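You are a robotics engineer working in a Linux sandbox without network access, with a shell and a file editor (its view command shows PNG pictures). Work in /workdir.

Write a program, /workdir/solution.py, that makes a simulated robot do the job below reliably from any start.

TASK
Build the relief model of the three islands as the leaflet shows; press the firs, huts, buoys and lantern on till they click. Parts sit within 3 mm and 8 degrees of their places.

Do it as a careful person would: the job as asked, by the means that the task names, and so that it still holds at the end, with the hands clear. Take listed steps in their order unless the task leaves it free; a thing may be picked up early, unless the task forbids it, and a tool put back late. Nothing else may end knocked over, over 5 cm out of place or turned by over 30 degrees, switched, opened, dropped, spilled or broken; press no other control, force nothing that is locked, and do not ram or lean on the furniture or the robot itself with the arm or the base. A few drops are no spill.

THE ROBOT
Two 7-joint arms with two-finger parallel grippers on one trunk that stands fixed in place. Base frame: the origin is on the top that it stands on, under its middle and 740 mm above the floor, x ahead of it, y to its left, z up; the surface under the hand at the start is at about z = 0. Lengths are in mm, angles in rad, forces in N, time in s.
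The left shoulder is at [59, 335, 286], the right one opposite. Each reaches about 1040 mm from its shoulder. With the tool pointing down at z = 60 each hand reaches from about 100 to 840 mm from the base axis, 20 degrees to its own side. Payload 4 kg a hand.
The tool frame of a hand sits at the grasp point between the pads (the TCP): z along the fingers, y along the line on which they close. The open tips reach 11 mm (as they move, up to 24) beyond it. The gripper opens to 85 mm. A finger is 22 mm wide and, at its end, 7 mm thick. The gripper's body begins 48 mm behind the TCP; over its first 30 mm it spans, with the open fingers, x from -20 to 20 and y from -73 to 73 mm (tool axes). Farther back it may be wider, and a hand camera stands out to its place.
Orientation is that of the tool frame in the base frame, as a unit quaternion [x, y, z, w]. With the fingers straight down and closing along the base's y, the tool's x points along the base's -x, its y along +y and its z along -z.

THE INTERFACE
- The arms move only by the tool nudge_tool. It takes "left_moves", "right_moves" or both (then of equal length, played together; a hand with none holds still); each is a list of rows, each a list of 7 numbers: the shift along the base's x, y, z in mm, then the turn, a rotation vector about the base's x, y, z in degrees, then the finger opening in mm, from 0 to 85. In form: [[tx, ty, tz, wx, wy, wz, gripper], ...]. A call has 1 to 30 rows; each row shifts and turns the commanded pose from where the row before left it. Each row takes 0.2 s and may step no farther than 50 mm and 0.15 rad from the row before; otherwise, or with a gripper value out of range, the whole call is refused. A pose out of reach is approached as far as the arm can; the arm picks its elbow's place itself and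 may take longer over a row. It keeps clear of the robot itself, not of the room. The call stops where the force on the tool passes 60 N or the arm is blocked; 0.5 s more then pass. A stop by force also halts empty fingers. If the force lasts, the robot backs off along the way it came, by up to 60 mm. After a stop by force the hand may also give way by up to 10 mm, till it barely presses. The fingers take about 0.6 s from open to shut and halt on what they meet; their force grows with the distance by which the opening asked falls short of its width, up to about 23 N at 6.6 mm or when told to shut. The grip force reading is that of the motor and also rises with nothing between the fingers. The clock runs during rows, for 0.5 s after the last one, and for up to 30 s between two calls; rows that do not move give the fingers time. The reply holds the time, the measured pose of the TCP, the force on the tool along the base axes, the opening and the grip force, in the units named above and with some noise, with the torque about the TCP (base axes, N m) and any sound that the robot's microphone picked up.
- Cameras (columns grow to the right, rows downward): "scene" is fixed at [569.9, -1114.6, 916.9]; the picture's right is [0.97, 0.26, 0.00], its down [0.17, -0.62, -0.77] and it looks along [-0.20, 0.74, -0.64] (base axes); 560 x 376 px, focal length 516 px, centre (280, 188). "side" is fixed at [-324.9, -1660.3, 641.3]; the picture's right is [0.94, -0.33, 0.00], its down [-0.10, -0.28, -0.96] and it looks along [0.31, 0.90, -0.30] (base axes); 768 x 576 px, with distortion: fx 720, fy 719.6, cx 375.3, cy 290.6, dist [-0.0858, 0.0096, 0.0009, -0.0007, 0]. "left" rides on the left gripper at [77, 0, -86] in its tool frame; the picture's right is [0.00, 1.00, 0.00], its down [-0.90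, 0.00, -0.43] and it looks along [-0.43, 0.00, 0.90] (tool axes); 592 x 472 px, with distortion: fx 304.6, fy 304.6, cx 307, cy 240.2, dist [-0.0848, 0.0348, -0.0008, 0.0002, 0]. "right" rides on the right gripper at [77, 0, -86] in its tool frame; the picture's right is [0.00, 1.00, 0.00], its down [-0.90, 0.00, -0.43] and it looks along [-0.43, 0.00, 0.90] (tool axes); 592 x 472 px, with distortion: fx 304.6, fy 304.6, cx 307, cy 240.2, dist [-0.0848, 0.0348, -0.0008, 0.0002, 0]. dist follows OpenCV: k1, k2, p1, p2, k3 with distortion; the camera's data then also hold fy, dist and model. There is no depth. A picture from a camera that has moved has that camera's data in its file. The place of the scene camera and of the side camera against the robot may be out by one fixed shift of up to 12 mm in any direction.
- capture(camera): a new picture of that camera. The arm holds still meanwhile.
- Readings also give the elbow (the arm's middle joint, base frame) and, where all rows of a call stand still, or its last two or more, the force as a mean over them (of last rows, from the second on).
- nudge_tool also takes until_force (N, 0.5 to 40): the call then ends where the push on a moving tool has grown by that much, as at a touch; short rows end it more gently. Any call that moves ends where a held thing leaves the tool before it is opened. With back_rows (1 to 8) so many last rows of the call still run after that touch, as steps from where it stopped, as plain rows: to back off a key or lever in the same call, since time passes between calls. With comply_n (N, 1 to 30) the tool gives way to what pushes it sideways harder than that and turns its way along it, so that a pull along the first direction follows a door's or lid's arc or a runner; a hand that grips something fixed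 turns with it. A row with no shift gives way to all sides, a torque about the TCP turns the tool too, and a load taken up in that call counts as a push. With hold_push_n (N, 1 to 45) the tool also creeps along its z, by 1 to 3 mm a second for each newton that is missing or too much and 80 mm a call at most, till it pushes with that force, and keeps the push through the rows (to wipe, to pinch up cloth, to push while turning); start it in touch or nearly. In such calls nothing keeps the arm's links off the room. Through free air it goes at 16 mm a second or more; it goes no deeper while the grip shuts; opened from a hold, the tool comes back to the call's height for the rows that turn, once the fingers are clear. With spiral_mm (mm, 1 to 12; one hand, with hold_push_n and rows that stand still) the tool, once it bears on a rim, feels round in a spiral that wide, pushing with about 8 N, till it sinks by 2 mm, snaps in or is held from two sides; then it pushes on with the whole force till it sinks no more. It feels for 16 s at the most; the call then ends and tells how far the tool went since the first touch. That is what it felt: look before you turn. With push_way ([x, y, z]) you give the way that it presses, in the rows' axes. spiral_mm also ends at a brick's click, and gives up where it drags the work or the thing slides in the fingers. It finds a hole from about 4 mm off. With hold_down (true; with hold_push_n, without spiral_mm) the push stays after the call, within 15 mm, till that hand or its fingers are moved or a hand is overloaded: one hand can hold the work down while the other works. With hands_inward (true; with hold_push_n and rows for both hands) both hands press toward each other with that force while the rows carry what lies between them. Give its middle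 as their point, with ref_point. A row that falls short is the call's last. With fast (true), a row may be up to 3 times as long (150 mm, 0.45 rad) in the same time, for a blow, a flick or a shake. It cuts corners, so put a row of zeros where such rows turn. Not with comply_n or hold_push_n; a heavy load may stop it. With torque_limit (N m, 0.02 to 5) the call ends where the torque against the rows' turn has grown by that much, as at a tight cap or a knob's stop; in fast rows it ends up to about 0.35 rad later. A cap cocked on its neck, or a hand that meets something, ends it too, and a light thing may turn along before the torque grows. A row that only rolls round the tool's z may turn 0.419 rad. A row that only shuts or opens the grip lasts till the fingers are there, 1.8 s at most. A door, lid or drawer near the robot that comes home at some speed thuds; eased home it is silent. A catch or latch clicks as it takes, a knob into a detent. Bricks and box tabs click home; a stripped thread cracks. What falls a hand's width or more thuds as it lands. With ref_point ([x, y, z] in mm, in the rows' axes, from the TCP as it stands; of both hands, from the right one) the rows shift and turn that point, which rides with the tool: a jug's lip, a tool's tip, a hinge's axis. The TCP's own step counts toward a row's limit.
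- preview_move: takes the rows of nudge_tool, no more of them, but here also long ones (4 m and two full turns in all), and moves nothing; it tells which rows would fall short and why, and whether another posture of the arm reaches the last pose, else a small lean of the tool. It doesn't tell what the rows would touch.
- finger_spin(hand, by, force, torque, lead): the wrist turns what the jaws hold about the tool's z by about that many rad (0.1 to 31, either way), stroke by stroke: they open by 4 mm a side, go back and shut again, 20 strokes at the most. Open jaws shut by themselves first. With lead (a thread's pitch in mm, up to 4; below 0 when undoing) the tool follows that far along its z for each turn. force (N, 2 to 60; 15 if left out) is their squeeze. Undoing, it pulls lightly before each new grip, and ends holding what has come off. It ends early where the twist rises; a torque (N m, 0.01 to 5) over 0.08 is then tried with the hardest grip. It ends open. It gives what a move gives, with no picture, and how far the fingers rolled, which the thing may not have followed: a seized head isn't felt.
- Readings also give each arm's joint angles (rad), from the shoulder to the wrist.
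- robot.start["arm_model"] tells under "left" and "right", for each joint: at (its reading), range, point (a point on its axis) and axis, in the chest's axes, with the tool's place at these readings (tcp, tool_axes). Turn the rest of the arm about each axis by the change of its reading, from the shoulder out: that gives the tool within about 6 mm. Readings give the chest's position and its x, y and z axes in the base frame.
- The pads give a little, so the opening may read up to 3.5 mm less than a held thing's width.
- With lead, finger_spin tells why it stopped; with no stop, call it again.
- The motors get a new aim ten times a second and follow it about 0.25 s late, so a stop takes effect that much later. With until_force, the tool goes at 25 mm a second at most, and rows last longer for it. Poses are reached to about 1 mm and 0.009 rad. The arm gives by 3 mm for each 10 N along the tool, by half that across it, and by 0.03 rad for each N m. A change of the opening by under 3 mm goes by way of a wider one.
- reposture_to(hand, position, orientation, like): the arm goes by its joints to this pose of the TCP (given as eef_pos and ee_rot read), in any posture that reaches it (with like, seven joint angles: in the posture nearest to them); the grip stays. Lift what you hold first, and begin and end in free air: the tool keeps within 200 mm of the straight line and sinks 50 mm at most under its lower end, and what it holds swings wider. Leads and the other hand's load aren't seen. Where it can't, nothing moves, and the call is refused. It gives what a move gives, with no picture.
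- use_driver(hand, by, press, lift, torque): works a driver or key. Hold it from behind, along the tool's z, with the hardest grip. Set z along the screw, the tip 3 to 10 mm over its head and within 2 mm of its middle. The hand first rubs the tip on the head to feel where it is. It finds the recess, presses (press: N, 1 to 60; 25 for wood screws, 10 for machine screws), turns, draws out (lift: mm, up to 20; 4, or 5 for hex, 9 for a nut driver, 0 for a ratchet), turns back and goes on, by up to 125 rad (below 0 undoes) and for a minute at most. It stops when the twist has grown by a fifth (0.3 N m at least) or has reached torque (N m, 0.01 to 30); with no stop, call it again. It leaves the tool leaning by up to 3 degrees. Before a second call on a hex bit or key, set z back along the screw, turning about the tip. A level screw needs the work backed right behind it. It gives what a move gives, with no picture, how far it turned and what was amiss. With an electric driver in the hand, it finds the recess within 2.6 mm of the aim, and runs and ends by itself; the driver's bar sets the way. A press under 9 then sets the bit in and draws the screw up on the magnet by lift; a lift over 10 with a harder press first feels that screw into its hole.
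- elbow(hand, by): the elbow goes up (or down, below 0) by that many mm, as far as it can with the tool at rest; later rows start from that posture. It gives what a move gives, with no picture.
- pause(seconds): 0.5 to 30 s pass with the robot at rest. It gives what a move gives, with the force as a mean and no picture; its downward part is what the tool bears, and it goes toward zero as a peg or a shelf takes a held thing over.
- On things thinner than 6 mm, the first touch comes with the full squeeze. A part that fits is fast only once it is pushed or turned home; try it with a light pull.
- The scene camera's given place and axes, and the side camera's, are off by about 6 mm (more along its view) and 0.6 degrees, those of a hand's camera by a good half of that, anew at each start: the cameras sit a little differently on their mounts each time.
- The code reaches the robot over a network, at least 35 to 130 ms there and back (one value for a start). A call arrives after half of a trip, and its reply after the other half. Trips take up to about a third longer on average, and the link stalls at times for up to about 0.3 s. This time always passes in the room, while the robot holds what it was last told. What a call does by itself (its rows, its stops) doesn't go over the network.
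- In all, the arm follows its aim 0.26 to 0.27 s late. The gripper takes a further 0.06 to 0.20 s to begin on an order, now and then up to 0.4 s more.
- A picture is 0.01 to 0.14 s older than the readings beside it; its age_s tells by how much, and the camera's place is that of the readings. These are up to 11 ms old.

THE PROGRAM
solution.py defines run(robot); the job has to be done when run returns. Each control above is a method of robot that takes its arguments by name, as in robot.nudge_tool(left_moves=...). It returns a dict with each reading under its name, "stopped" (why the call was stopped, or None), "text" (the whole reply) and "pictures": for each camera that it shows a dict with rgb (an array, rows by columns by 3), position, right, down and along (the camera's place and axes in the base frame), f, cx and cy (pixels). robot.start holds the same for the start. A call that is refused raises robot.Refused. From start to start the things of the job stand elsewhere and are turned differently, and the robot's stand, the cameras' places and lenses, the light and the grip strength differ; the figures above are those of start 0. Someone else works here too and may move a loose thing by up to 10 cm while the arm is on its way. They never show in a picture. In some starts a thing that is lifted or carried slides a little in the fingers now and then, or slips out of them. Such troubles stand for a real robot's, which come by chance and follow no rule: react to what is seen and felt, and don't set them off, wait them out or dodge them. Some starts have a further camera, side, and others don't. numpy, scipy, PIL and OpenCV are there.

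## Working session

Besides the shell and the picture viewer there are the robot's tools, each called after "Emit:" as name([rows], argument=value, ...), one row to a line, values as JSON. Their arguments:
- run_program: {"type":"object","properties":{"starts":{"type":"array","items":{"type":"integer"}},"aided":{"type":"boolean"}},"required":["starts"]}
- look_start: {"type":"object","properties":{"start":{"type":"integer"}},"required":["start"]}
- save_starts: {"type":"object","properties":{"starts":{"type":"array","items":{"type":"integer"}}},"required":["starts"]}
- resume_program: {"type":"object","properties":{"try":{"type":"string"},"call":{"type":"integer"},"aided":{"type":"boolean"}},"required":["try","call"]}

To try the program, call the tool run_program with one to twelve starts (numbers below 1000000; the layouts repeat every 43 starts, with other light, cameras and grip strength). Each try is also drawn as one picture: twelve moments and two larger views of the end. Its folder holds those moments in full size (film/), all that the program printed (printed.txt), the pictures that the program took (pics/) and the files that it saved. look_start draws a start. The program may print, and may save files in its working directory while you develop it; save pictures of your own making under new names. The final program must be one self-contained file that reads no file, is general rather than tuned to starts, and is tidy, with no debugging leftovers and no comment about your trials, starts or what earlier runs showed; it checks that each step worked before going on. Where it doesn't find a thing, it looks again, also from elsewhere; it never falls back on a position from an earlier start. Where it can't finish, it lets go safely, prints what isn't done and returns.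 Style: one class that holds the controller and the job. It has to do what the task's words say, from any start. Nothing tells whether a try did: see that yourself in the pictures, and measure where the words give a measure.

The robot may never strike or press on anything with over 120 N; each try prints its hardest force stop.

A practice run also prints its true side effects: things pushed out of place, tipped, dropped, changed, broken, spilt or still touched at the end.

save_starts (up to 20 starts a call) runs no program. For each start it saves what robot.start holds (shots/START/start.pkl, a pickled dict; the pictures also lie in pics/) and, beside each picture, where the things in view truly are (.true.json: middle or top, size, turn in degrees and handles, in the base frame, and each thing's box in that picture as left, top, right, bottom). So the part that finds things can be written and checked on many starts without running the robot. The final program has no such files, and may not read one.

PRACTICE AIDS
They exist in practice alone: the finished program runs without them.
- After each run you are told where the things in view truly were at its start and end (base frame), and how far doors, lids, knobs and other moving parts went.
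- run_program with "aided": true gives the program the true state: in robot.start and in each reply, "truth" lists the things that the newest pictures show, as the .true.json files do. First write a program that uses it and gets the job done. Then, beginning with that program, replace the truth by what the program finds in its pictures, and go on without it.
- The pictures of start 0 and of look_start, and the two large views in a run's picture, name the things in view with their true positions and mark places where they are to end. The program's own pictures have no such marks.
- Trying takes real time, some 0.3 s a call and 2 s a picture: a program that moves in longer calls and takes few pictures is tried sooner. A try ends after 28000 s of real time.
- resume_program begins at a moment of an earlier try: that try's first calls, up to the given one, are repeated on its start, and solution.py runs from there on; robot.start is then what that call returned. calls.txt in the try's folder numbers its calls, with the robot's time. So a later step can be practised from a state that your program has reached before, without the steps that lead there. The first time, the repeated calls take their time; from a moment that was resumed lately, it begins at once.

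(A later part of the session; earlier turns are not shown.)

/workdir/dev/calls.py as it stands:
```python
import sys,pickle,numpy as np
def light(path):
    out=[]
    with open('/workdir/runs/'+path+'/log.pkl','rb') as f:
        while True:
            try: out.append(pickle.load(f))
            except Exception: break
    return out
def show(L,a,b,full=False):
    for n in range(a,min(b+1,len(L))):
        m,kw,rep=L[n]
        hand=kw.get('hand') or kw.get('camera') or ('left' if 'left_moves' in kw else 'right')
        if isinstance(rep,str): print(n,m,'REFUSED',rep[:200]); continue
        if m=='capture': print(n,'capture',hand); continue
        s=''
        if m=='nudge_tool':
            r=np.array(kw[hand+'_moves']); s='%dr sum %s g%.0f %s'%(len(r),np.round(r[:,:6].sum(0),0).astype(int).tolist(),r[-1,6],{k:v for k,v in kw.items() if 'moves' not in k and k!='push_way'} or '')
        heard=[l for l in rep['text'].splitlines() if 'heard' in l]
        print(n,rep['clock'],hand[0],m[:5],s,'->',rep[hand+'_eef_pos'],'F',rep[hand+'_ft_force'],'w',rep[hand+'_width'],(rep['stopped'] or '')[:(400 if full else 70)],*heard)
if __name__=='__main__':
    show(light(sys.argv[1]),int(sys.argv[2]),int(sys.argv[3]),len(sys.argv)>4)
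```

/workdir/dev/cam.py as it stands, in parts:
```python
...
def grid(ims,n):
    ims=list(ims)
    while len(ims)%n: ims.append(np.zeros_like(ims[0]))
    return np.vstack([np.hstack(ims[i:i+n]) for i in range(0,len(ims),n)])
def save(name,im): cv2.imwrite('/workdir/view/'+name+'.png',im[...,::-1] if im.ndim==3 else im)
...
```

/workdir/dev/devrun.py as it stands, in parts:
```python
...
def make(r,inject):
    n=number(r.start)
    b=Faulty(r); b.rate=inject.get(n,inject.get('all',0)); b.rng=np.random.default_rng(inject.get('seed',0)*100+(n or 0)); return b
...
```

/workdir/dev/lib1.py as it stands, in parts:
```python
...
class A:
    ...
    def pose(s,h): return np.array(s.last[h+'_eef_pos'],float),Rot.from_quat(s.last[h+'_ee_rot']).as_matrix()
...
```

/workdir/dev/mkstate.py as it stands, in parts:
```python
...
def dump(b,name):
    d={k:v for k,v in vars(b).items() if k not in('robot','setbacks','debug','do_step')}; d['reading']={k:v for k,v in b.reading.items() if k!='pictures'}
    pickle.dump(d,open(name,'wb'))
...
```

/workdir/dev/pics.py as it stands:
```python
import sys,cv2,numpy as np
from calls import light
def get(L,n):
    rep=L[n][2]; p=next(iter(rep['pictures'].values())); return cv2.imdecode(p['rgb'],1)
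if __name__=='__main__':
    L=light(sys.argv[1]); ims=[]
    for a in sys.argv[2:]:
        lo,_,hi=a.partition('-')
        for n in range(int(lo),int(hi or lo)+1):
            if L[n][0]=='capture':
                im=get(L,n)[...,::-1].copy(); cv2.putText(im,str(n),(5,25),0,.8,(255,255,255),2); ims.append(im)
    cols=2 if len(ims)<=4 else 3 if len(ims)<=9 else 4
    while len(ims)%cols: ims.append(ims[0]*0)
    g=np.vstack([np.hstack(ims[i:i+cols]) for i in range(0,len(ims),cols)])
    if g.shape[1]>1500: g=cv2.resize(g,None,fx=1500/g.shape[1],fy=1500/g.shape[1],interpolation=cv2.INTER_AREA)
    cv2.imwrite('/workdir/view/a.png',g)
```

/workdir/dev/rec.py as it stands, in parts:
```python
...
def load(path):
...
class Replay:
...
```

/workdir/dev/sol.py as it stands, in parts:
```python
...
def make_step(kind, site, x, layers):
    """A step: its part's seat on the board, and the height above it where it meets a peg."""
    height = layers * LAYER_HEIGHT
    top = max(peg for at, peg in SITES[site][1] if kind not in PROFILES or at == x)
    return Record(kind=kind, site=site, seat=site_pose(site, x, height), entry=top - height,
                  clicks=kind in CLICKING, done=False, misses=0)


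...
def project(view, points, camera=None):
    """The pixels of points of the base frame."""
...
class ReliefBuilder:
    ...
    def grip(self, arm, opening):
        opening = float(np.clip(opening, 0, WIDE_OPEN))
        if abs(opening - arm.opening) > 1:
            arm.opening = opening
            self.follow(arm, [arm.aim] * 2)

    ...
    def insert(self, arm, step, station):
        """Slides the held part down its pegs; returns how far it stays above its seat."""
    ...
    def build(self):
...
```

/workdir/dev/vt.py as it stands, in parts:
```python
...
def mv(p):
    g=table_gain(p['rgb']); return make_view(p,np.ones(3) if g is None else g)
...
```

View /workdir/view/b.png

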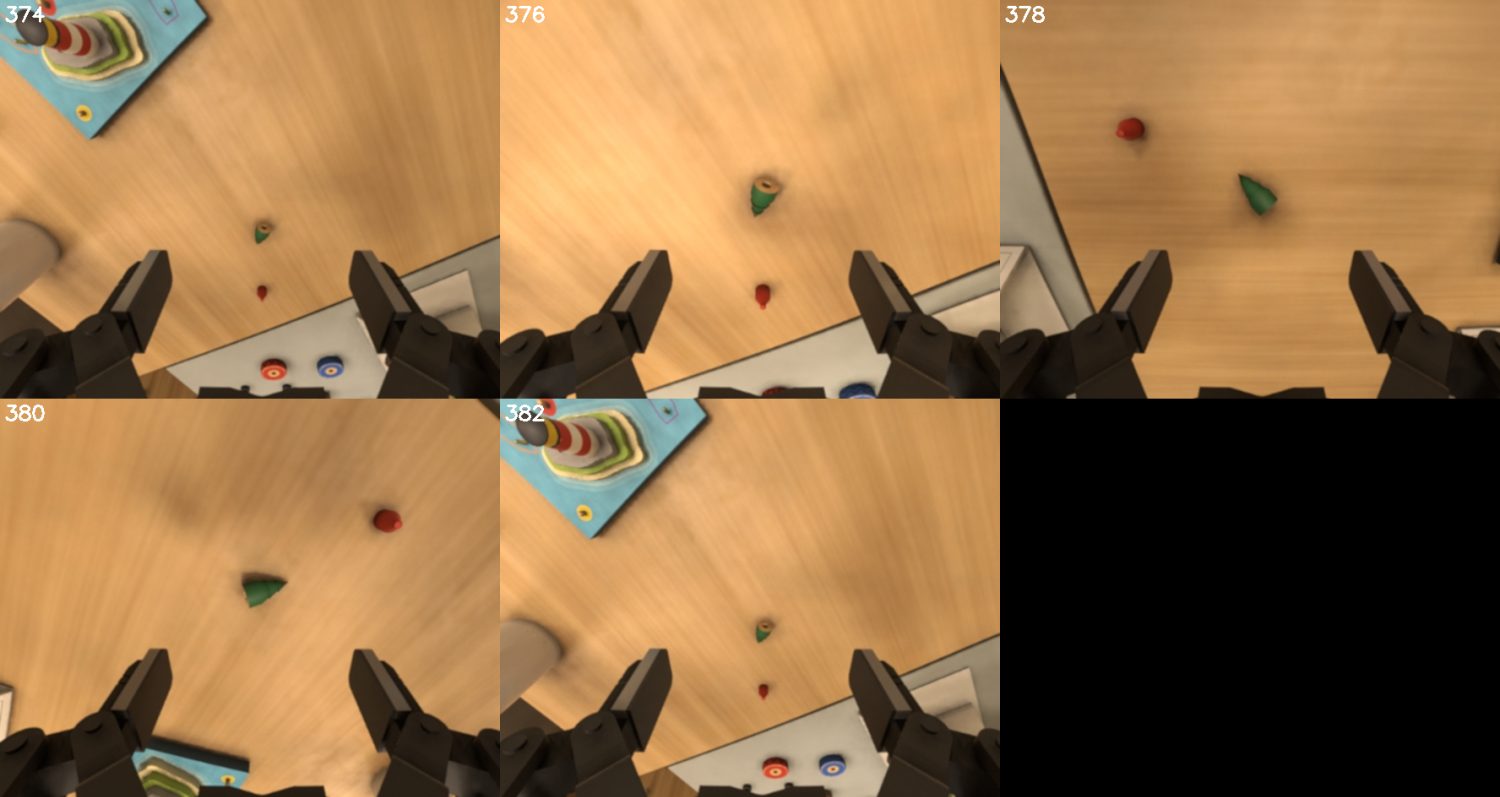

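View /workdir/view/a.png

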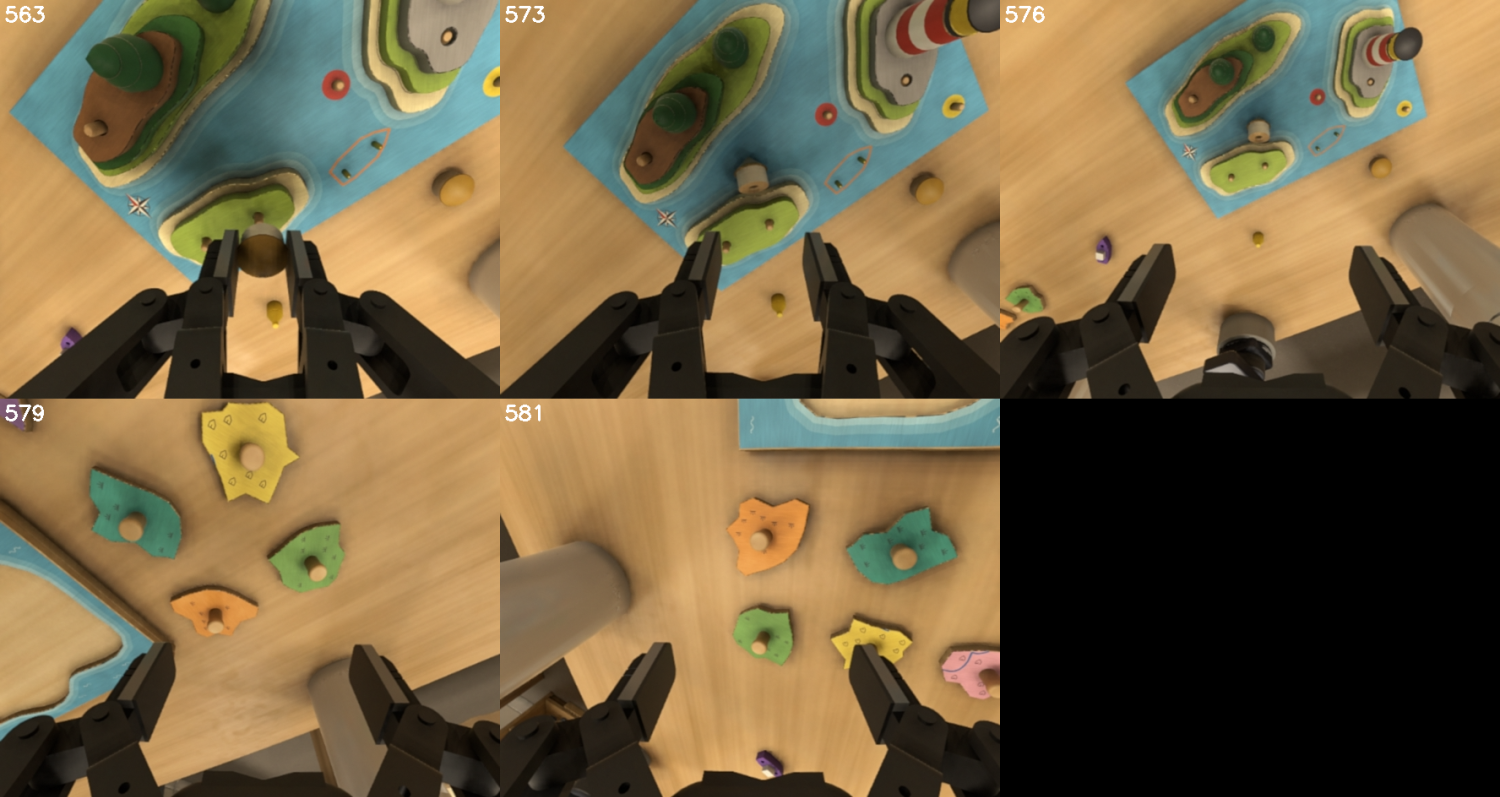

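```bash
cd /workdir && grep -E "Setback|STEP|put down|examine|INJECT|press|seen" runs/014_start0/trace.txt | cut -c1-110 | sed 's/^ *//' 
```

```text
STEP long sand 73.80 23
INJECT [ 390.6 -266.6   64.7]
Setback: the long sand left the fingers. 157.6 47
examine [ 375.8 -310.8   18. ] 0.91 1.00 [ 376.6 -304.4   21.8] 18.14
put down 15.25 [  81.7 -588.3   16.3] 10.00 1.60
seen 0.92 1.00 [-0.1  0.5 -1.1]
STEP oval sand 369.70 96
INJECT [424.5  42.4  53.9]
Setback: the oval sand left the fingers. 388.0 105
seen 0.89 1.00 [ 0.1  0.4 -0.9]
STEP round sand 428.80 124
INJECT [ 271.3 -215.8  149.6]
Setback: the round sand left the fingers. 482.7 139
examine [ 323.6 -193.8   18. ] 0.87 1.00 [ 310.6 -196.5   23.8] 0.49
put down 2.66 [268.7 129.2   1.8] 0.00 15.26
seen 0.87 1.00 [ 0.1 -0.1 -1. ]
STEP long meadow 655.10 177
INJECT [339.5 -92.8 117.1]
Setback: the long meadow left the fingers. 678.5 186
examine [400.1 -95.5  18. ] 0.88 1.00 [400.6 -90.   16.9] 30.64
put down 3.52 [270.7 147.6   5.3] 10.00 1.32
seen 0.83 1.00 [ 0.1 -1.3  4. ]
press [ 0.6  0.1 11.1] 
seen 0.75 1.00 [ 0.1 -1.1  3.5]
press [ 0.9 -1.  10.8] 
seen 0.73 1.00 [-0.4 -0.3  1.5]
STEP oval meadow 851.50 239
INJECT [233.8 -64.   95.1]
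Setback: the oval meadow left the fingers. 890.4 252
examine [292.5 -77.9  18. ] 0.77 1.00 [291.5 -77.5  34.9] 142.16
Setback: the fingers met something beside the oval meadow. 992.2 270
examine [285.8 -74.9  18. ] 0.81 1.00 [291.6 -77.4  34.8] 142.14
Setback: the fingers did not close on the oval meadow. 1163.0 292
examine [289.9 -86.9  18. ] 0.78 1.00 [296.1 -87.9  35.8] 137.45
Setback: the fingers did not close on the oval meadow. 1273.3 309
examine [293.8 -70.7  18. ] 0.74 1.00 [299.3 -72.2  39.3] 113.30
put down 4.18 [285.  112.4  10.2] 30.00 61.13
seen 0.89 1.00 [-0.5  0.  -0.2]
STEP round meadow 1479.10 355
INJECT [ 100.7 -172.6   46.8]
Setback: the round meadow left the fingers. 1515.5 364
seen 0.22 1.00 [-0.2 -0.1  2.1]
Setback: the round meadow is not on its pegs. 1636.5 392
examine [ 272.8 -193.1   18. ] 0.83 1.00 [ 267.6 -190.    38.6] 36.59
Setback: the round meadow left the fingers. 1732.2 410
examine [ 250.4 -188.1   18. ] 0.82 1.00 [ 252.4 -184.5   35.1] 0.51
put down 1.63 [  87.8 -108.9    1.4] 0.00 0.29
seen 0.73 1.00 [ 0.2 -0.2  0.3]
STEP round rock 1891.20 446
INJECT [ 425.  -270.4   65. ]
Setback: the round rock left the fingers. 1924.8 459
seen 0.77 1.00 [-0.4  0.1 -3.4]
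STEP long forest 1975.90 480
INJECT [278.5 114.6  42.1]
Setback: the long forest left the fingers. 1998.2 488
seen 0.72 1.00 [-0.2  0.5  1.6]
STEP long hilltop 2061.50 509
INJECT [363.3 -25.8 108.4]
Setback: the long hilltop left the fingers. 2088.7 519
examine [386.   13.9  18. ] 0.77 1.00 [385.7  16.4  15.7] 56.98
put down 0.94 [449.9  70.    0.5] 0.00 56.45
seen 0.72 1.00 [ 0.5  0.4 -1.3]
STEP tower 2248.10 559
INJECT [ 277.8 -380.5   56. ]
Setback: the tower left the fingers. 2285.3 570
examine [ 254.4 -438.8   18. ] 0.79 1.00 [ 258.2 -434.1   10.8] 94.55
put down 1.22 [ 300. -545.    0.] 0.00 49.65
seen 0.80 1.00 [ 0.2 -0.1  1.2]
STEP lantern 2460.10 613
INJECT [286.1  57.3  64.4]
Setback: the lantern left the fingers. 2486.2 622
examine [543.9 465.1  18. ] 0.09 1.00 [553.9 485.7   7.5] 104.70
examine [254.2  88.2  18. ] 0.62 1.00 [252.8  94.3   9.9] 91.99
put down 2.29 [465.1  55.    1.6] 10.00 67.20
seen 0.92 1.00 [ 0.  -0.1  1.8]
STEP fir 2700.50 671
INJECT [ 362.6 -170.3   97.7]
Setback: the fir left the fingers. 2724.7 680
examine [ 370.5 -197.5   18. ] 0.80 1.00 [ 369.6 -195.2   37.1] 0.30
put down 0.77 [ 480. -275.    0.] 0.00 45.07
seen 0.92 1.00 [0.  0.  1.1]
STEP fir 2898.80 723
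INJECT [ 387.7 -215.8   66.1]
Setback: the fir left the fingers. 2922.3 732
examine [ 386.2 -334.5   18. ] 0.53 1.00 [ 388.2 -340.     7.9] 105.80
put down 2.62 [ 450.2 -470.6    3.6] 20.00 55.80
seen 0.89 1.00 [-0.   0.1  1.1]
STEP fir 3064.70 774
INJECT [331.7 -58.6 118.5]
Setback: the fir left the fingers. 3089.8 784
examine [328.4  98.1  18. ] 0.55 1.00 [328.3 104.2   7.9] 105.31
put down 1.95 [360.1 190.1   2.4] 10.00 65.22
seen 0.87 1.00 [-0.   0.1  1.1]
STEP hut 3244.30 825
INJECT [287.9 -29.9  91.2]
Setback: the hut left the fingers. 3271.1 835
examine [333.6  23.6  18. ] 0.69 1.00 [332.1  22.5  12.7] 86.27
put down 2.20 [345.7  84.9   3.9] 20.00 36.63
seen 0.82 1.00 [-0.   0.   1.3]
STEP hut 3435.00 877
INJECT [ 376.  -114.6  137.4]
Setback: the hut left the fingers. 3460.4 887
put down 0.43 [ 465. -125.    0.] 0.00 0.16
seen 0.85 1.00 [-0.3 -0.   1.4]
STEP yellow buoy 3591.30 917
INJECT [ 251.6 -219.6  121. ]
Setback: the yellow buoy left the fingers. 3620.5 927
examine [ 261.6 -168.6   18. ] 0.75 1.00 [ 259.6 -169.1   26.7] 89.61
put down 2.79 [ 465.  -170.5    2.8] 20.00 54.38
Setback: the yellow buoy cannot be put on with this grip. 3808.1 972
put down 1.78 [ 225.  -350.     2.2] 0.00 1.86
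seen 0.87 1.00 [-0.1 -0.   1.4]
STEP red buoy 3857.30 991
INJECT [ 441.9 -395.1   42.5]
Setback: the red buoy left the fingers. 3902.5 1007
examine [ 406.7 -405.9   18. ] 0.73 1.00 [ 405.8 -403.7    8.4] 90.12
put down 2.72 [ 465.5 -424.8    3. ] 20.00 70.02
seen 0.78 1.00 [-0.2  0.1  1. ]
STEP purple boat 4037.20 1046
Setback: the right arm has no clear way. 4065.9 1052
Setback: the right arm has no clear way. 4070.6 1053
Setback: the right arm has no clear way. 4076.2 1054
Setback: the right arm has no clear way. 4081.7 1055
Setback: the right arm has no clear way. 4087.1 1056
Setback: the right arm has no clear way. 4092.5 1057
INJECT [ 370.5 -234.4   80.1]
Setback: the purple boat left the fingers. 4194.6 1082
examine [ 371.7 -190.2   18. ] 0.75 1.00 [ 370.8 -188.7   27.9] 0.98
put down 0.79 [ 478.5 -277.6    0. ] 0.00 0.98
seen 0.78 1.00 [-0.1 -0.1 -0.1]
STEP orange boat 4343.80 1120
INJECT [300.8  30.5  72.5]
Setback: the orange boat left the fingers. 4374.4 1130
seen 0.86 1.00 [-0.4 -0.  -0.1]
```

```bash
cd /workdir && grep -E "Setback|STEP|put down|examine|INJECT|press|seen|confirm" runs/014_start1/trace.txt | cut -c1-100 | sed 's/^ *//' | head -120
```

```text
STEP long sand 69.50 24
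confirm 0.95 1.00 [-0.1  0.1  0. ]
INJECT [393.4   6.6 115.3]
Setback: the long sand left the fingers. 104.9 35
examine [340.6 -31.9  18. ] 0.71 1.00 [338.1 -25.3  28.9] 170.75
confirm 0.83 0.70 [ 0.   0.6 -0. ]
confirm 0.76 0.85 [ 0.1 -1.2 -0. ]
put down 12.12 [684.4 370.   64.5] 70.00 78.60
examine [652.9 341.   18. ] 0.24 0.96 [743.7 306.4  38.6] 153.17
confirm 0.95 1.00 [ 0.8 -0.2 -0. ]
seen 0.91 1.00 [ 0.1  0.  -1.9]
STEP oval sand 468.90 129
confirm 0.89 1.00 [-1.  -0.4 -0. ]
INJECT [296.3  38.6  94.2]
Setback: the oval sand left the fingers. 502.9 139
examine [335.7  22.5  18. ] 0.81 1.00 [334.6  26.6  28.2] 167.03
confirm 0.61 1.00 [-0.3 -0.2  0. ]
put down 8.69 [648.4 328.5  26.5] 70.00 65.38
confirm 0.85 1.00 [ 0.   0.2 -0. ]
seen 0.89 1.00 [ 0.   0.1 -1.1]
STEP round sand 707.00 187
Setback: the left arm has no clear way. 709.8 188
Setback: the left arm has no clear way. 709.8 188
Setback: the left arm has no clear way. 709.8 188
Setback: the left arm has no clear way. 709.8 188
Setback: the left arm has no clear way. 709.8 188
Setback: the left arm has no clear way. 709.8 188
Setback: the left arm has no clear way. 709.8 188
Setback: the left arm has no clear way. 709.8 188
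Setback: the left arm has no clear way. 709.8 188
Setback: the left arm has no clear way. 709.8 188
Setback: the left arm has no clear way. 709.8 188
Setback: the left arm has no clear way. 709.8 188
Setback: the left arm has no clear way. 709.8 188
Setback: the left arm has no clear way. 709.8 188
STEP long meadow 709.80 188
confirm 0.85 1.00 [-0.5 -0.5 -0. ]
INJECT [422.1  -7.6 116.8]
Setback: the long meadow left the fingers. 760.3 198
examine [450.7 -13.2  18. ] 0.84 1.00 [450.3 -20.8  17.7] 35.33
confirm 0.84 0.96 [ 0.5 -0.2 -0. ]
put down 2.64 [ 339.1 -424.8    0. ] 0.00 3.62
confirm 0.82 1.00 [-1.7  4.7 -0. ]
seen 0.84 1.00 [-0.2  0.3 -0.2]
STEP oval meadow 905.00 238
confirm 0.91 1.00 [-1.1  0.1 -0. ]
INJECT [372.7 -15.4 110.1]
Setback: the oval meadow left the fingers. 933.8 247
examine [461.5 -68.1  18. ] 0.69 1.00 [463.5 -66.7   5. ] 178.12
confirm 0.72 1.00 [ 0.6  0.1 -0. ]
Setback: the fingers did not close on the oval meadow. 1021.8 264
examine [458.4 -69.6  18. ] 0.68 1.00 [459.3 -73.1   4.8] 177.78
confirm 0.75 1.00 [ 0.2 -0.2 -0. ]
Setback: the fingers did not close on the oval meadow. 1128.2 286
examine [466.7 -76.8  18. ] 0.71 1.00 [457.5 -80.8   4.3] 179.51
Setback: no hand can take the oval meadow. 1161.4 297
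examine [456.5 -81.6  18. ] 0.69 1.00 [457.6 -80.7   4.4] 179.10
Setback: no hand can take the oval meadow. 1209.2 305
examine [459.6 -75.   18. ] 0.72 1.00 [457.7 -80.8   4.2] 178.68
Setback: no hand can take the oval meadow. 1263.3 313
examine [467.  -75.5  18. ] 0.72 1.00 [457.4 -80.9   4.5] 179.32
Setback: no hand can take the oval meadow. 1317.6 321
examine [456.5 -81.8  18. ] 0.69 1.00 [457.6 -80.9   4.5] 178.96
Setback: no hand can take the oval meadow. 1366.1 329
examine [459.4 -75.   18. ] 0.73 1.00 [457.6 -80.9   4.1] 178.61
Setback: no hand can take the oval meadow. 1420.6 337
examine [466.8 -75.4  18. ] 0.73 1.00 [457.4 -80.8   4.3] 178.94
Setback: no hand can take the oval meadow. 1474.5 345
examine [456.6 -81.7  18. ] 0.69 1.00 [457.6 -80.7   4.5] 179.15
Setback: no hand can take the oval meadow. 1522.8 353
examine [459.5 -75.   18. ] 0.73 1.00 [457.6 -80.8   4.3] 178.56
Setback: no hand can take the oval meadow. 1577.8 361
examine [467.5 -75.4  18. ] 0.71 1.00 [457.5 -80.9   4.2] 179.18
Setback: no hand can take the oval meadow. 1631.7 369
examine [456.7 -82.1  18. ] 0.69 1.00 [457.6 -80.9   4.6] 178.60
confirm 0.76 1.00 [-0.1 -0.   0. ]
Setback: the fingers did not close on the oval meadow. 1761.9 386
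STEP round meadow 1761.90 386
STEP round rock 1761.90 386
STEP long forest 1761.90 386
confirm 0.89 1.00 [-0.4 -1.1 -0. ]
INJECT [378.2 167.   39.8]
Setback: the long forest left the fingers. 1792.2 398
confirm 0.89 1.00 [-0.4 -0.3 -0. ]
seen 0.77 1.00 [ 0.3 -0.4 -1.2]
STEP long hilltop 1836.80 417
confirm 0.90 1.00 [ 0.5 -0.4  0. ]
INJECT [447.5  99.1  90.3]
Setback: the long hilltop left the fingers. 1874.6 430
confirm 0.85 1.00 [ 0.4 -0.4  0. ]
seen 0.72 1.00 [-0.2  0.3 -1.8]
STEP tower 1912.90 449
STEP lantern 1912.90 449
STEP fir 1912.90 449
confirm 0.91 1.00 [0.3 0.3 0. ]
INJECT [398.8 -40.6  96. ]
Setback: the fir left the fingers. 1938.7 459
examine [441.  -85.7  18. ] 0.58 1.00 [436.4 -91.   25.9] 105.11
confirm 0.76 1.00 [0.2 0.2 0. ]
put down 4.52 [ 359.8 -350.6    3.6] 20.00 69.95
confirm 0.93 1.00 [0.1 0.7 0. ]
seen 0.91 1.00 [0.2 0.1 0.6]
STEP fir 2127.60 504
confirm 0.93 1.00 [ 1.1 -1.1  0. ]
INJECT [365.6  95.4 104.5]
Setback: the fir left the fingers. 2157.6 513
confirm 0.93 1.00 [-0.4 -0.4  0. ]
seen 0.85 1.00 [ 0.  -0.   1.7]
STEP fir 2194.90 532
confirm 0.93 1.00 [0.1 0.5 0. ]
INJECT [476.9 -71.   64.4]
Setback: the fir left the fingers. 2224.3 542
confirm 0.94 1.00 [-0.3  0.4  0. ]
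Setback: the fingers met something beside the fir. 2244.2 553
confirm 0.96 1.00 [-0.1 -0.3  0. ]
Setback: the fingers met something beside the fir. 2277.4 567
confirm 0.94 1.00 [ 0.  -0.3  0. ]
Setback: the fingers met something beside the fir. 2298.8 577
confirm 0.90 1.00 [-0.1  0.1  0. ]
Setback: the fingers met something beside the fir. 2317.1 586
```

```bash
cd /workdir/dev && cat > crops.py <<'E'
from vt import *
from calls import light
def viewof(L,n):
    rep=L[n][2]; h,p=next(iter(rep['pictures'].items())); p=dict(p,rgb=cv2.imdecode(p['rgb'],1)); return mv(p)
def crop(v,pt,r,out=185):
    c=project(v,np.array(pt,float)); size=r*v.focal[0]/np.linalg.norm(v.pose[:3,3]-pt); z=out/2/size
    A=np.array([[z,0,-(c[0]-size)*z],[0,z,-(c[1]-size)*z]])
    return cv2.warpAffine(np.clip(v.image,0,255).astype(np.uint8),A,(out,out),flags=cv2.INTER_CUBIC)
if __name__=='__main__':
    ims=[]
    for run,cases in (('014_start0',[(570,(258,-434,11),40),(622,(253,94,10),26),(732,(388,-340,8),30),(835,(332,22,13),28),(927,(260,-169,27),24),(1007,(406,-404,8),24)]),('014_start1',[(35,(338,-25,29),100),(247,(463,-67,5),60)])):
        L=light(run)
        for n0,pt,r in cases:
            got=[]
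            for n in range(n0,n0+40):
                if L[n][0]=='capture':
                    v=viewof(L,n); c=project(v,np.array(pt,float))
                    if np.linalg.norm(v.pose[:3,3]-pt)<300 and 30<c[0]<560 and 30<c[1]<400 and len(got)<4: got.append(crop(v,pt,r))
            ims+=(got+[np.zeros((185,185,3),np.uint8)]*4)[:4]
    save('a',grid(ims,8))
E
python3 crops.py
```

```text
(no output)
```

View /workdir/view/a.png

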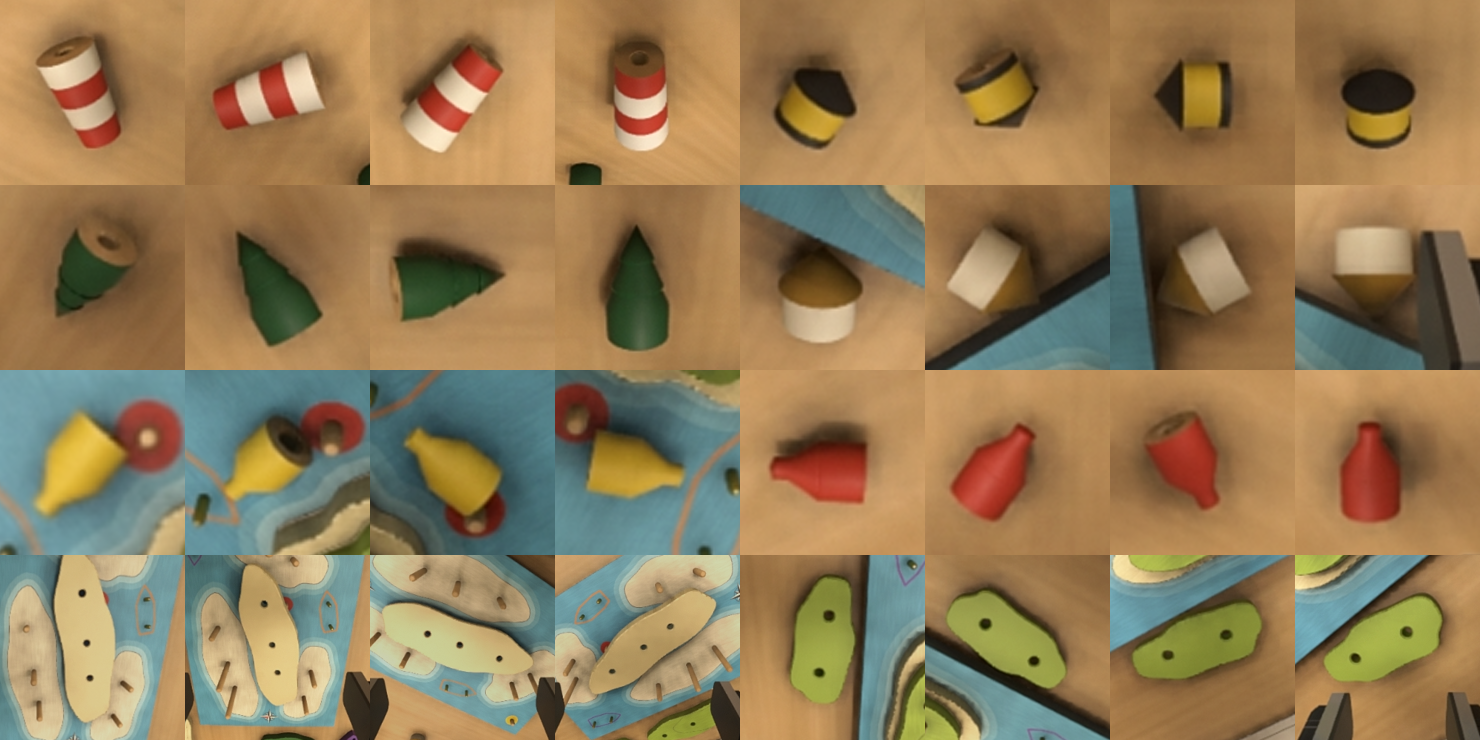

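```bash
cd /workdir/dev && mkdir -p old014 cases && cp sol.py devrun.py rec.py old014/ && cp -r ../src old014/ && cat > old014/harvest.py <<'E'
import sys,pickle,os
sys.path.insert(0,'/workdir/dev/old014')
import numpy as np, sol, devrun
from rec import load,Replay,End
def state(b):
    d={k:v for k,v in vars(b).items() if k not in('robot','setbacks','shapes','grasps','rng','board_shape','peg_shape')}
    d['reading']={k:v for k,v in b.reading.items() if k!='pictures'}
    return d
for s in sys.argv[1:]:
    r=Replay(load('/workdir/runs/014_start'+s)); r.trace=open('/workdir/dev/cases/trace%s.txt'%s,'w',buffering=1)
    b=devrun.make(r,{0:1.0,1:1.0})
    def put(tag,**k): pickle.dump(dict(state=state(b),**k),open('/workdir/dev/cases/014_%s_%s_%04d.pkl'%(s,tag,r.n),'wb'))
    def small(v): return sol.Record(**{k:(x.astype(np.float16) if k=='image' else x) for k,x in vars(v).items() if k!='hues'})
    if not hasattr(sol,'loc0'): sol.loc0=sol.locate; sol.str0=sol.strays
    def loc(views,shape,things,spot):
        m=sol.loc0(views,shape,things,spot); put('locate',views=[small(v) for v in views],kind=shape.kind,spot=spot,pose=m.pose,score=m.score); return m
    sol.locate=loc
    seen=set()
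    def st(view,shape,things):
        key=(shape.kind,len([x for x in b.steps if x.done]))
        if sum(1 for k in seen if k[0]==key)<2: seen.add((key,r.n)); put('stray',views=[small(view)],kind=shape.kind)
        return sol.str0(view,shape,things)
    sol.strays=st
    tr=b.travel
    def travel(arm,goal,joints):
        try: return tr(arm,goal,joints)
        except RuntimeError as e:
            if 'clear way' in str(e): del b.travel,b.choose; put('way',hand=arm.hand,goal=goal,joints=joints); b.travel=travel; b.choose=choose
            raise
    ch=b.choose
    def choose(step):
        if any(p.astray for p in b.parts): put('choose',step=b.steps.index(step) if False else [i for i,x in enumerate(b.steps) if x is step][0])
        return ch(step)
    st0=state
    def state(b,st0=st0):
        d=st0(b); d.pop('travel',None); d.pop('choose',None); return d
    b.travel=travel; b.choose=choose
    try: b.build()
    except End as e: print(s,e)
    print(s,'done',r.n,flush=True)
E
cd old014 && (OMP_NUM_THREADS=1 nohup python3 harvest.py 0 > h0.log 2>&1 &) ; (OMP_NUM_THREADS=1 nohup python3 harvest.py 6 3 1 4 > h1.log 2>&1 &); sleep 5; cat h0.log; grep -h -B4 "^    low" /workdir/runs/014_start[2-7]/trace.txt /workdir/runs/013_start*/trace.txt | grep -c low
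```

```text
206
```

```bash
cd /workdir && python3 - <<'E'
import glob,re,sys
sys.path.insert(0,'dev'); import sol
ent=[sol.make_step(*s) for s in sol.STEPS]
for f in sorted(glob.glob('runs/014_start*/trace.txt')):
    k=-1; prev=''; grip=''
    for l in open(f):
        l=l.strip()
        if l.startswith('STEP'): k+=1
        if l.startswith('grip'): grip=l
        if l.startswith('low') and prev.startswith('board'):
            v=float(l.split()[1])
            if v>1.5 and 'snap' not in l: print(f[9:15],ent[k].kind,ent[k].entry,'left',v,'ins %.1f'%(ent[k].entry-v),'|',grip[:70],'|',prev)
        prev=l
E
```

```text
start0 long sand 53.0 left 44.2 ins 8.8 | grip 0.74 [-0.4 -0.  -0. ] 0.79 [-0.3  0.  -0.4] 0.25 0.00 | board 0.86 0.33 [-0.8  0.1] -0.44
start0 long meadow 42.0 left 39.49 ins 2.5 | grip 0.74 [-0.2 -0.6  0. ] 0.87 [ 0.8 -0.5 -1.3] 0.54 0.00 | board 0.83 0.25 [-0.2 -0. ] -0.02
start0 round meadow 75.0 left 64.51 ins 10.5 | grip 0.82 [-1.   0.2  0.3] 0.83 [-1.2  0.2  0.5] 0.21 -0.50 | board 0.82 0.21 [0.3 0.2] -0.05
start0 round rock 64.0 left 10.01 ins 54.0 | grip 0.86 [-0.3 -0.3  0. ] 0.86 [ 0.  -0.3 -0.4] 0.45 0.00 | board 0.95 0.35 [1.  0.1] -0.38
start0 long forest 31.0 left 28.47 ins 2.5 | grip 0.68 [-1.2 -0.4  0. ] 0.81 [-1.9 -0.6  1.1] 0.62 0.00 | board 0.88 0.32 [-1.3  0.3] 0.02
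start0 tower 53.0 left 52.6 ins 0.4 | grip 0.63 [-1.1 -1.  -0. ] 0.89 [-0.2 -0.1 -1.1] 1.61 0.00 | board 0.90 0.31 [1.4 0. ] -0.01
start0 orange boat 11.0 left 8.13 ins 2.9 | grip 0.74 [-0.4 -0.2  0.1] 0.78 [-1.  -0.1  1.1] 0.35 0.00 | board 0.65 0.15 [-0.2 -0.9] -0.02
start2 round sand 86.0 left 73.4 ins 12.6 | grip 0.87 [0.3 0.  0.1] 0.88 [0.3 0.1 0.1] 0.56 0.00 | board 0.96 0.22 [-0.5  0.1] -0.06
start3 round rock 64.0 left 29.12 ins 34.9 | grip 0.87 [-1.   0.3 -0. ] 0.89 [-0.5  0.4 -0.7] 0.81 0.00 | board 0.88 0.29 [0.7 0.7] 0.02
start3 tower 53.0 left 51.11 ins 1.9 | grip 0.46 [-1.9  0.7  1.1] 0.85 [-0.8  0.2 -0.7] 3.41 -0.60 | board 0.89 0.19 [-1.7  0.5] 0.51
start3 hut 9.0 left 12.4 ins -3.4 | grip 0.85 [-0.3  0.3  0. ] 0.86 [-0.3  0.3  0.1] 0.79 0.00 | board 0.78 0.30 [-1.2 -0. ] -0.55
start3 hut 9.0 left 4.81 ins 4.2 | grip 0.67 [ 0.1  0.2 -0. ] 0.78 [-1.2  0.2  3.9] 6.39 0.00 | board 0.76 0.25 [ 0.4 -0.5] 0.12
start4 long sand 53.0 left 50.89 ins 2.1 | grip 0.79 [-0.   0.4 -0. ] 0.81 [ 0.   0.4 -0.3] 0.09 0.00 | board 0.85 0.33 [-0.2 -1. ] 0.00
start4 tower 53.0 left 53.23 ins -0.2 | grip 0.74 [-0.6  0.4  0. ] 0.84 [-0.2 -0.1 -0.2] 1.05 0.00 | board 0.88 0.29 [0.4 0.8] -0.50
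start4 purple boat 11.0 left 1.51 ins 9.5 | grip 0.73 [ 1.   0.6 -0.3] 0.83 [-1.1  0.4  2.2] 0.72 0.00 | board 0.89 0.12 [-0.2 -0.5] 0.01
start5 long hilltop 20.0 left 20.2 ins -0.2 | grip 0.81 [0.3 0.2 0. ] 0.82 [ 0.4  0.1 -0.1] 0.59 0.00 | board 0.86 0.28 [-0.7  0.5] -0.37
start5 long hilltop 20.0 left 17.7 ins 2.3 | grip 0.85 [-0.5  0.7  0. ] 0.84 [-0.3  0.7 -0.2] 0.29 0.00 | board 0.81 0.29 [-0.2 -0.2] 0.22
start5 tower 53.0 left 40.2 ins 12.8 | grip 0.78 [-0.5  0.5  0. ] 0.92 [ 0.3  0.1 -0.9] 0.86 0.00 | board 0.91 0.30 [0.3 0.5] -0.29
start6 long sand 53.0 left 2.79 ins 50.2 | grip 0.56 [-4.3  0.5  0. ] 0.86 [-5.6  0.5  1.1] 0.76 -0.30 | board 0.86 0.36 [-0.5  0.1] -0.04
start6 oval meadow 20.0 left 20.11 ins -0.1 | grip 0.88 [ 1.9 -0.2 -0. ] 0.91 [ 1.8 -0.2  0.3] 0.54 0.00 | board 0.81 0.23 [ 0.2 -0.3] -0.01
start6 round rock 64.0 left 63.4 ins 0.6 | grip 0.82 [-0.2  0.3 -0. ] 0.83 [ 0.2  0.3 -0.7] 1.00 0.00 | board 0.89 0.30 [ 0.5 -0.4] -0.04
start6 round rock 64.0 left 51.6 ins 12.4 | grip 0.86 [-1.3  0.3  0.4] 0.87 [-1.4  0.3  0.4] 0.61 0.00 | board 0.87 0.27 [0.1 0. ] -0.11
start6 long hilltop 20.0 left 2.09 ins 17.9 | grip 0.74 [-0.7  0.2 -0. ] 0.74 [-0.6  0.2 -0.1] 0.46 0.00 | board 0.83 0.29 [-0.   0.2] -0.03
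start6 tower 53.0 left 49.61 ins 3.4 | grip 0.56 [-0.1  0.2  0. ] 0.88 [ 1.  -0.7 -1.2] 1.62 0.00 | board 0.84 0.32 [-0.3  0.1] 0.05
start6 purple boat 11.0 left 7.5 ins 3.5 | grip 0.65 [-2.1 -0.   0.6] 0.74 [-2.4  0.1  1.6] 1.87 0.00 | board 0.85 0.12 [ 0.1 -0.4] -0.02
start7 round sand 86.0 left 74.18 ins 11.8 | grip 0.24 [ 2.6  0.2 -0.7] 0.78 [ 5.9  0.4 -0.9] 7.15 -0.20 | board 0.89 0.31 [-1.3  0.2] -0.09
start7 round meadow 75.0 left 62.61 ins 12.4 | grip 0.84 [-2.4 -0.1 -0. ] 0.85 [-2.9 -0.1  0.5] 0.31 -0.50 | board 0.92 0.32 [-0.9  0.3] 0.07
start7 orange boat 11.0 left 8.49 ins 2.5 | grip 0.64 [-1.6  0.1  0. ] 0.71 [-0.8  0.  -0.2] 2.01 0.00 | board 0.93 0.19 [-0.1 -0.2] 0.03
```

```bash
cd /workdir && grep -A22 "STEP round meadow" runs/014_start7/trace.txt | cut -c1-120 | tail -17; python3 dev/calls.py 014_start7 150 178 | cut -c1-170
```

```text
    low 62.61 [-0.2 -0.6] [-2.  -2.2  0.1] 
    spiral [-3.7  6.3 52.6] ght hand): it sank and bears again, or is held fro
    low 50.21 [-6.6  7.4] [-3.7 -0.3  2.9] 
Setback: the round meadow left the fingers. 564.3 155
    board 0.96 0.29 [11.4 -2.9] 4.33
    examine [ 335.3 -628.4   18. ] 0.77 1.00 [ 327.9 -624.5   41.5] 4.52
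    confirm 0.72 1.00 [-0.1 -0.2  0. ]
    plan right False 10.82 [ 1.   0.2 24.8] 0.00 4.52 [ 327.8 -624.7   41.5] 1.00
    pick [-0.2  0.1 -0. ] -0.19
    put down 1.02 [ 148.6 -692.9    0. ] 0.00 4.57
    confirm 0.36 1.00 [1.  1.5 0. ]
Setback: the round meadow is not where it was seen. 668.2 180
    examine [ 156.  -695.8   18. ] 0.70 1.00 [ 155.  -695.5   34.7] 0.60
    confirm 0.76 1.00 [-0.2 -0.4 -0. ]
    plan right False 2.01 [ 2.4  0.1 22.4] 0.00 0.60 [ 154.8 -695.9   34.7] 1.00
Setback: the fingers met something beside the round meadow. 760.0 195
    examine [ 155.7 -695.7   18. ] 0.73 1.00 [ 155.  -695.6   34.5] 0.29
150 capture right
151 543.5 r repos  -> [292.6, -610.1, 130.5] F [0.1, -0.3, -1.2] w 45.9 
152 545.7 r nudge 25r sum [0, 0, -82, 0, 0, 0] g0 {'until_force': 5} -> [292.7, -610.9, 115.4] F [-2.0, -2.2, 0.1] w 45.7 stopped in row 8 (right hand): the force on the 
153 558.0 r nudge 4r sum [0, 0, 0, 0, 0, 0] g0 {'hold_push_n': 10, 'spiral_mm': 4} -> [289.2, -604.0, 105.4] F [-0.7, -1.5, 2.3] w 43.7 stopped in row 4 (right hand): it 
154 559.3 r nudge 19r sum [0, 0, -57, 0, 0, 0] g0 {'until_force': 5} -> [286.3, -602.9, 103.0] F [-3.7, -0.3, 2.9] w 40.7 stopped in row 4 (right hand): the force on the 
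155 564.3 r nudge 4r sum [0, 0, 0, 0, 0, 0] g0 {'hold_push_n': 10, 'spiral_mm': 4} -> [282.3, -601.2, 52.8] F [-0.6, -0.2, 1.0] w 0.0 stopped in row 4 (right hand): the h
156 565.7 r nudge 2r sum [0, 0, 0, 0, 0, 0] g9  -> [282.3, -601.4, 53.2] F [-0.3, -0.9, 0.7] w 9.7 
157 570.1 r nudge 19r sum [0, 0, 57, 0, 0, 0] g9 {'until_force': 10} -> [282.4, -601.5, 111.2] F [-0.7, 0.6, 0.1] w 9.7 
158 571.8 r nudge 2r sum [0, 0, 0, 0, 0, 0] g85  -> [282.4, -601.5, 110.9] F [-0.6, 0.9, 0.1] w 85.4 
159 573.9 r repos  -> [293.9, -608.3, 228.0] F [0.7, -0.7, 0.0] w 85.4 
160 capture right
161 576.6 r repos  -> [323.5, -621.4, 133.2] F [-0.2, 0.8, -1.0] w 85.4 
162 capture right
163 583.8 r repos  -> [335.6, -642.7, 133.2] F [-0.6, 0.4, 0.8] w 85.4 
164 capture right
165 590.7 r repos  -> [347.4, -621.9, 134.3] F [0.6, -0.3, 0.1] w 85.4 
166 capture right
167 619.1 r nudge 2r sum [0, 0, 0, 0, 0, 0] g63  -> [347.4, -621.8, 134.1] F [0.1, 0.5, 0.6] w 63.4 
168 622.5 r repos  -> [327.8, -624.6, 135.9] F [-0.5, 0.5, 0.6] w 63.4 
169 capture right
170 639.3 r repos  -> [327.8, -624.9, 82.3] F [0.1, 0.0, 0.4] w 63.4 
171 641.9 r nudge 10r sum [0, 0, -21, 0, 0, 0] g63 {'until_force': 4} -> [327.3, -624.9, 60.9] F [0.5, 0.5, 0.1] w 63.4 
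172 643.8 r nudge 2r sum [0, 0, 0, 0, 0, 0] g0  -> [327.5, -624.9, 60.8] F [0.3, 0.9, 0.3] w 46.8 
173 646.2 r nudge 9r sum [0, 0, 12, 0, 0, 0] g0 {'until_force': 10} -> [327.8, -625.1, 72.8] F [-0.7, 1.1, -0.3] w 46.8 
174 660.9 r nudge 18r sum [-179, -69, -26, -4, -2, -35] g0  -> [155.4, -696.6, 55.4] F [15.7, 7.3, 27.5] w 46.8 
175 661.6 r nudge 11r sum [0, 0, -25, 0, 0, 0] g0 {'until_force': 3} -> [155.0, -696.7, 55.4] F [0.5, 0.7, 0.3] w 46.8 stopped in row 1 (right hand): the force on the too
176 662.4 r nudge 1r sum [0, 0, 1, 0, 0, 0] g0  -> [155.6, -696.9, 56.1] F [-0.4, 0.7, 0.4] w 46.8 
177 663.6 r nudge 2r sum [0, 0, 0, 0, 0, 0] g63  -> [155.5, -696.9, 56.1] F [-0.2, 0.0, -0.4] w 62.4 
178 666.4 r nudge 11r sum [0, 1, 75, 0, 0, 0] g63  -> [154.8, -694.8, 130.9] F [0.1, -0.7, 0.0] w 62.4 
```

```bash
cd /workdir/dev && python3 - <<'E'
from calls import *
L=light('014_start7')
r=np.array(L[174][1]['right_moves']); print(np.cumsum(r[:,:3],0).round(0).astype(int).tolist()); print(L[174][2]['text'][-300:])
E
python3 pics.py 014_start7 160-169; ls cases | wc -l; cat old014/h*.log
```

```text
[[0, 0, 23], [0, 0, 47], [0, 0, 70], [0, 0, 70], [-16, -11, 70], [-32, -20, 70], [-49, -29, 70], [-58, -34, 48], [-66, -38, 25], [-75, -41, 10], [-84, -45, -6], [-102, -52, -8], [-121, -57, -8], [-140, -62, -17], [-159, -66, -21], [-179, -69, -26], [-179, -69, -26], [-179, -69, -26]]
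ip_force: 27.3
right_joint angles: [-1.318, 0.543, 0.017, 2.145, -0.066, 0.379, 0.358]
right_elbow: [108.7, -543.7, 643.9]
right joints allow a turn about the tool's z of: [4.538, -4.014]
chest position: [-0.1, 0.1, 285.7]
chest axes: [[1.0, 0.0, 0.0002], [0.0, 1.0, -0.0004], [-0.0002, 0.0004, 1.0]]
5
```

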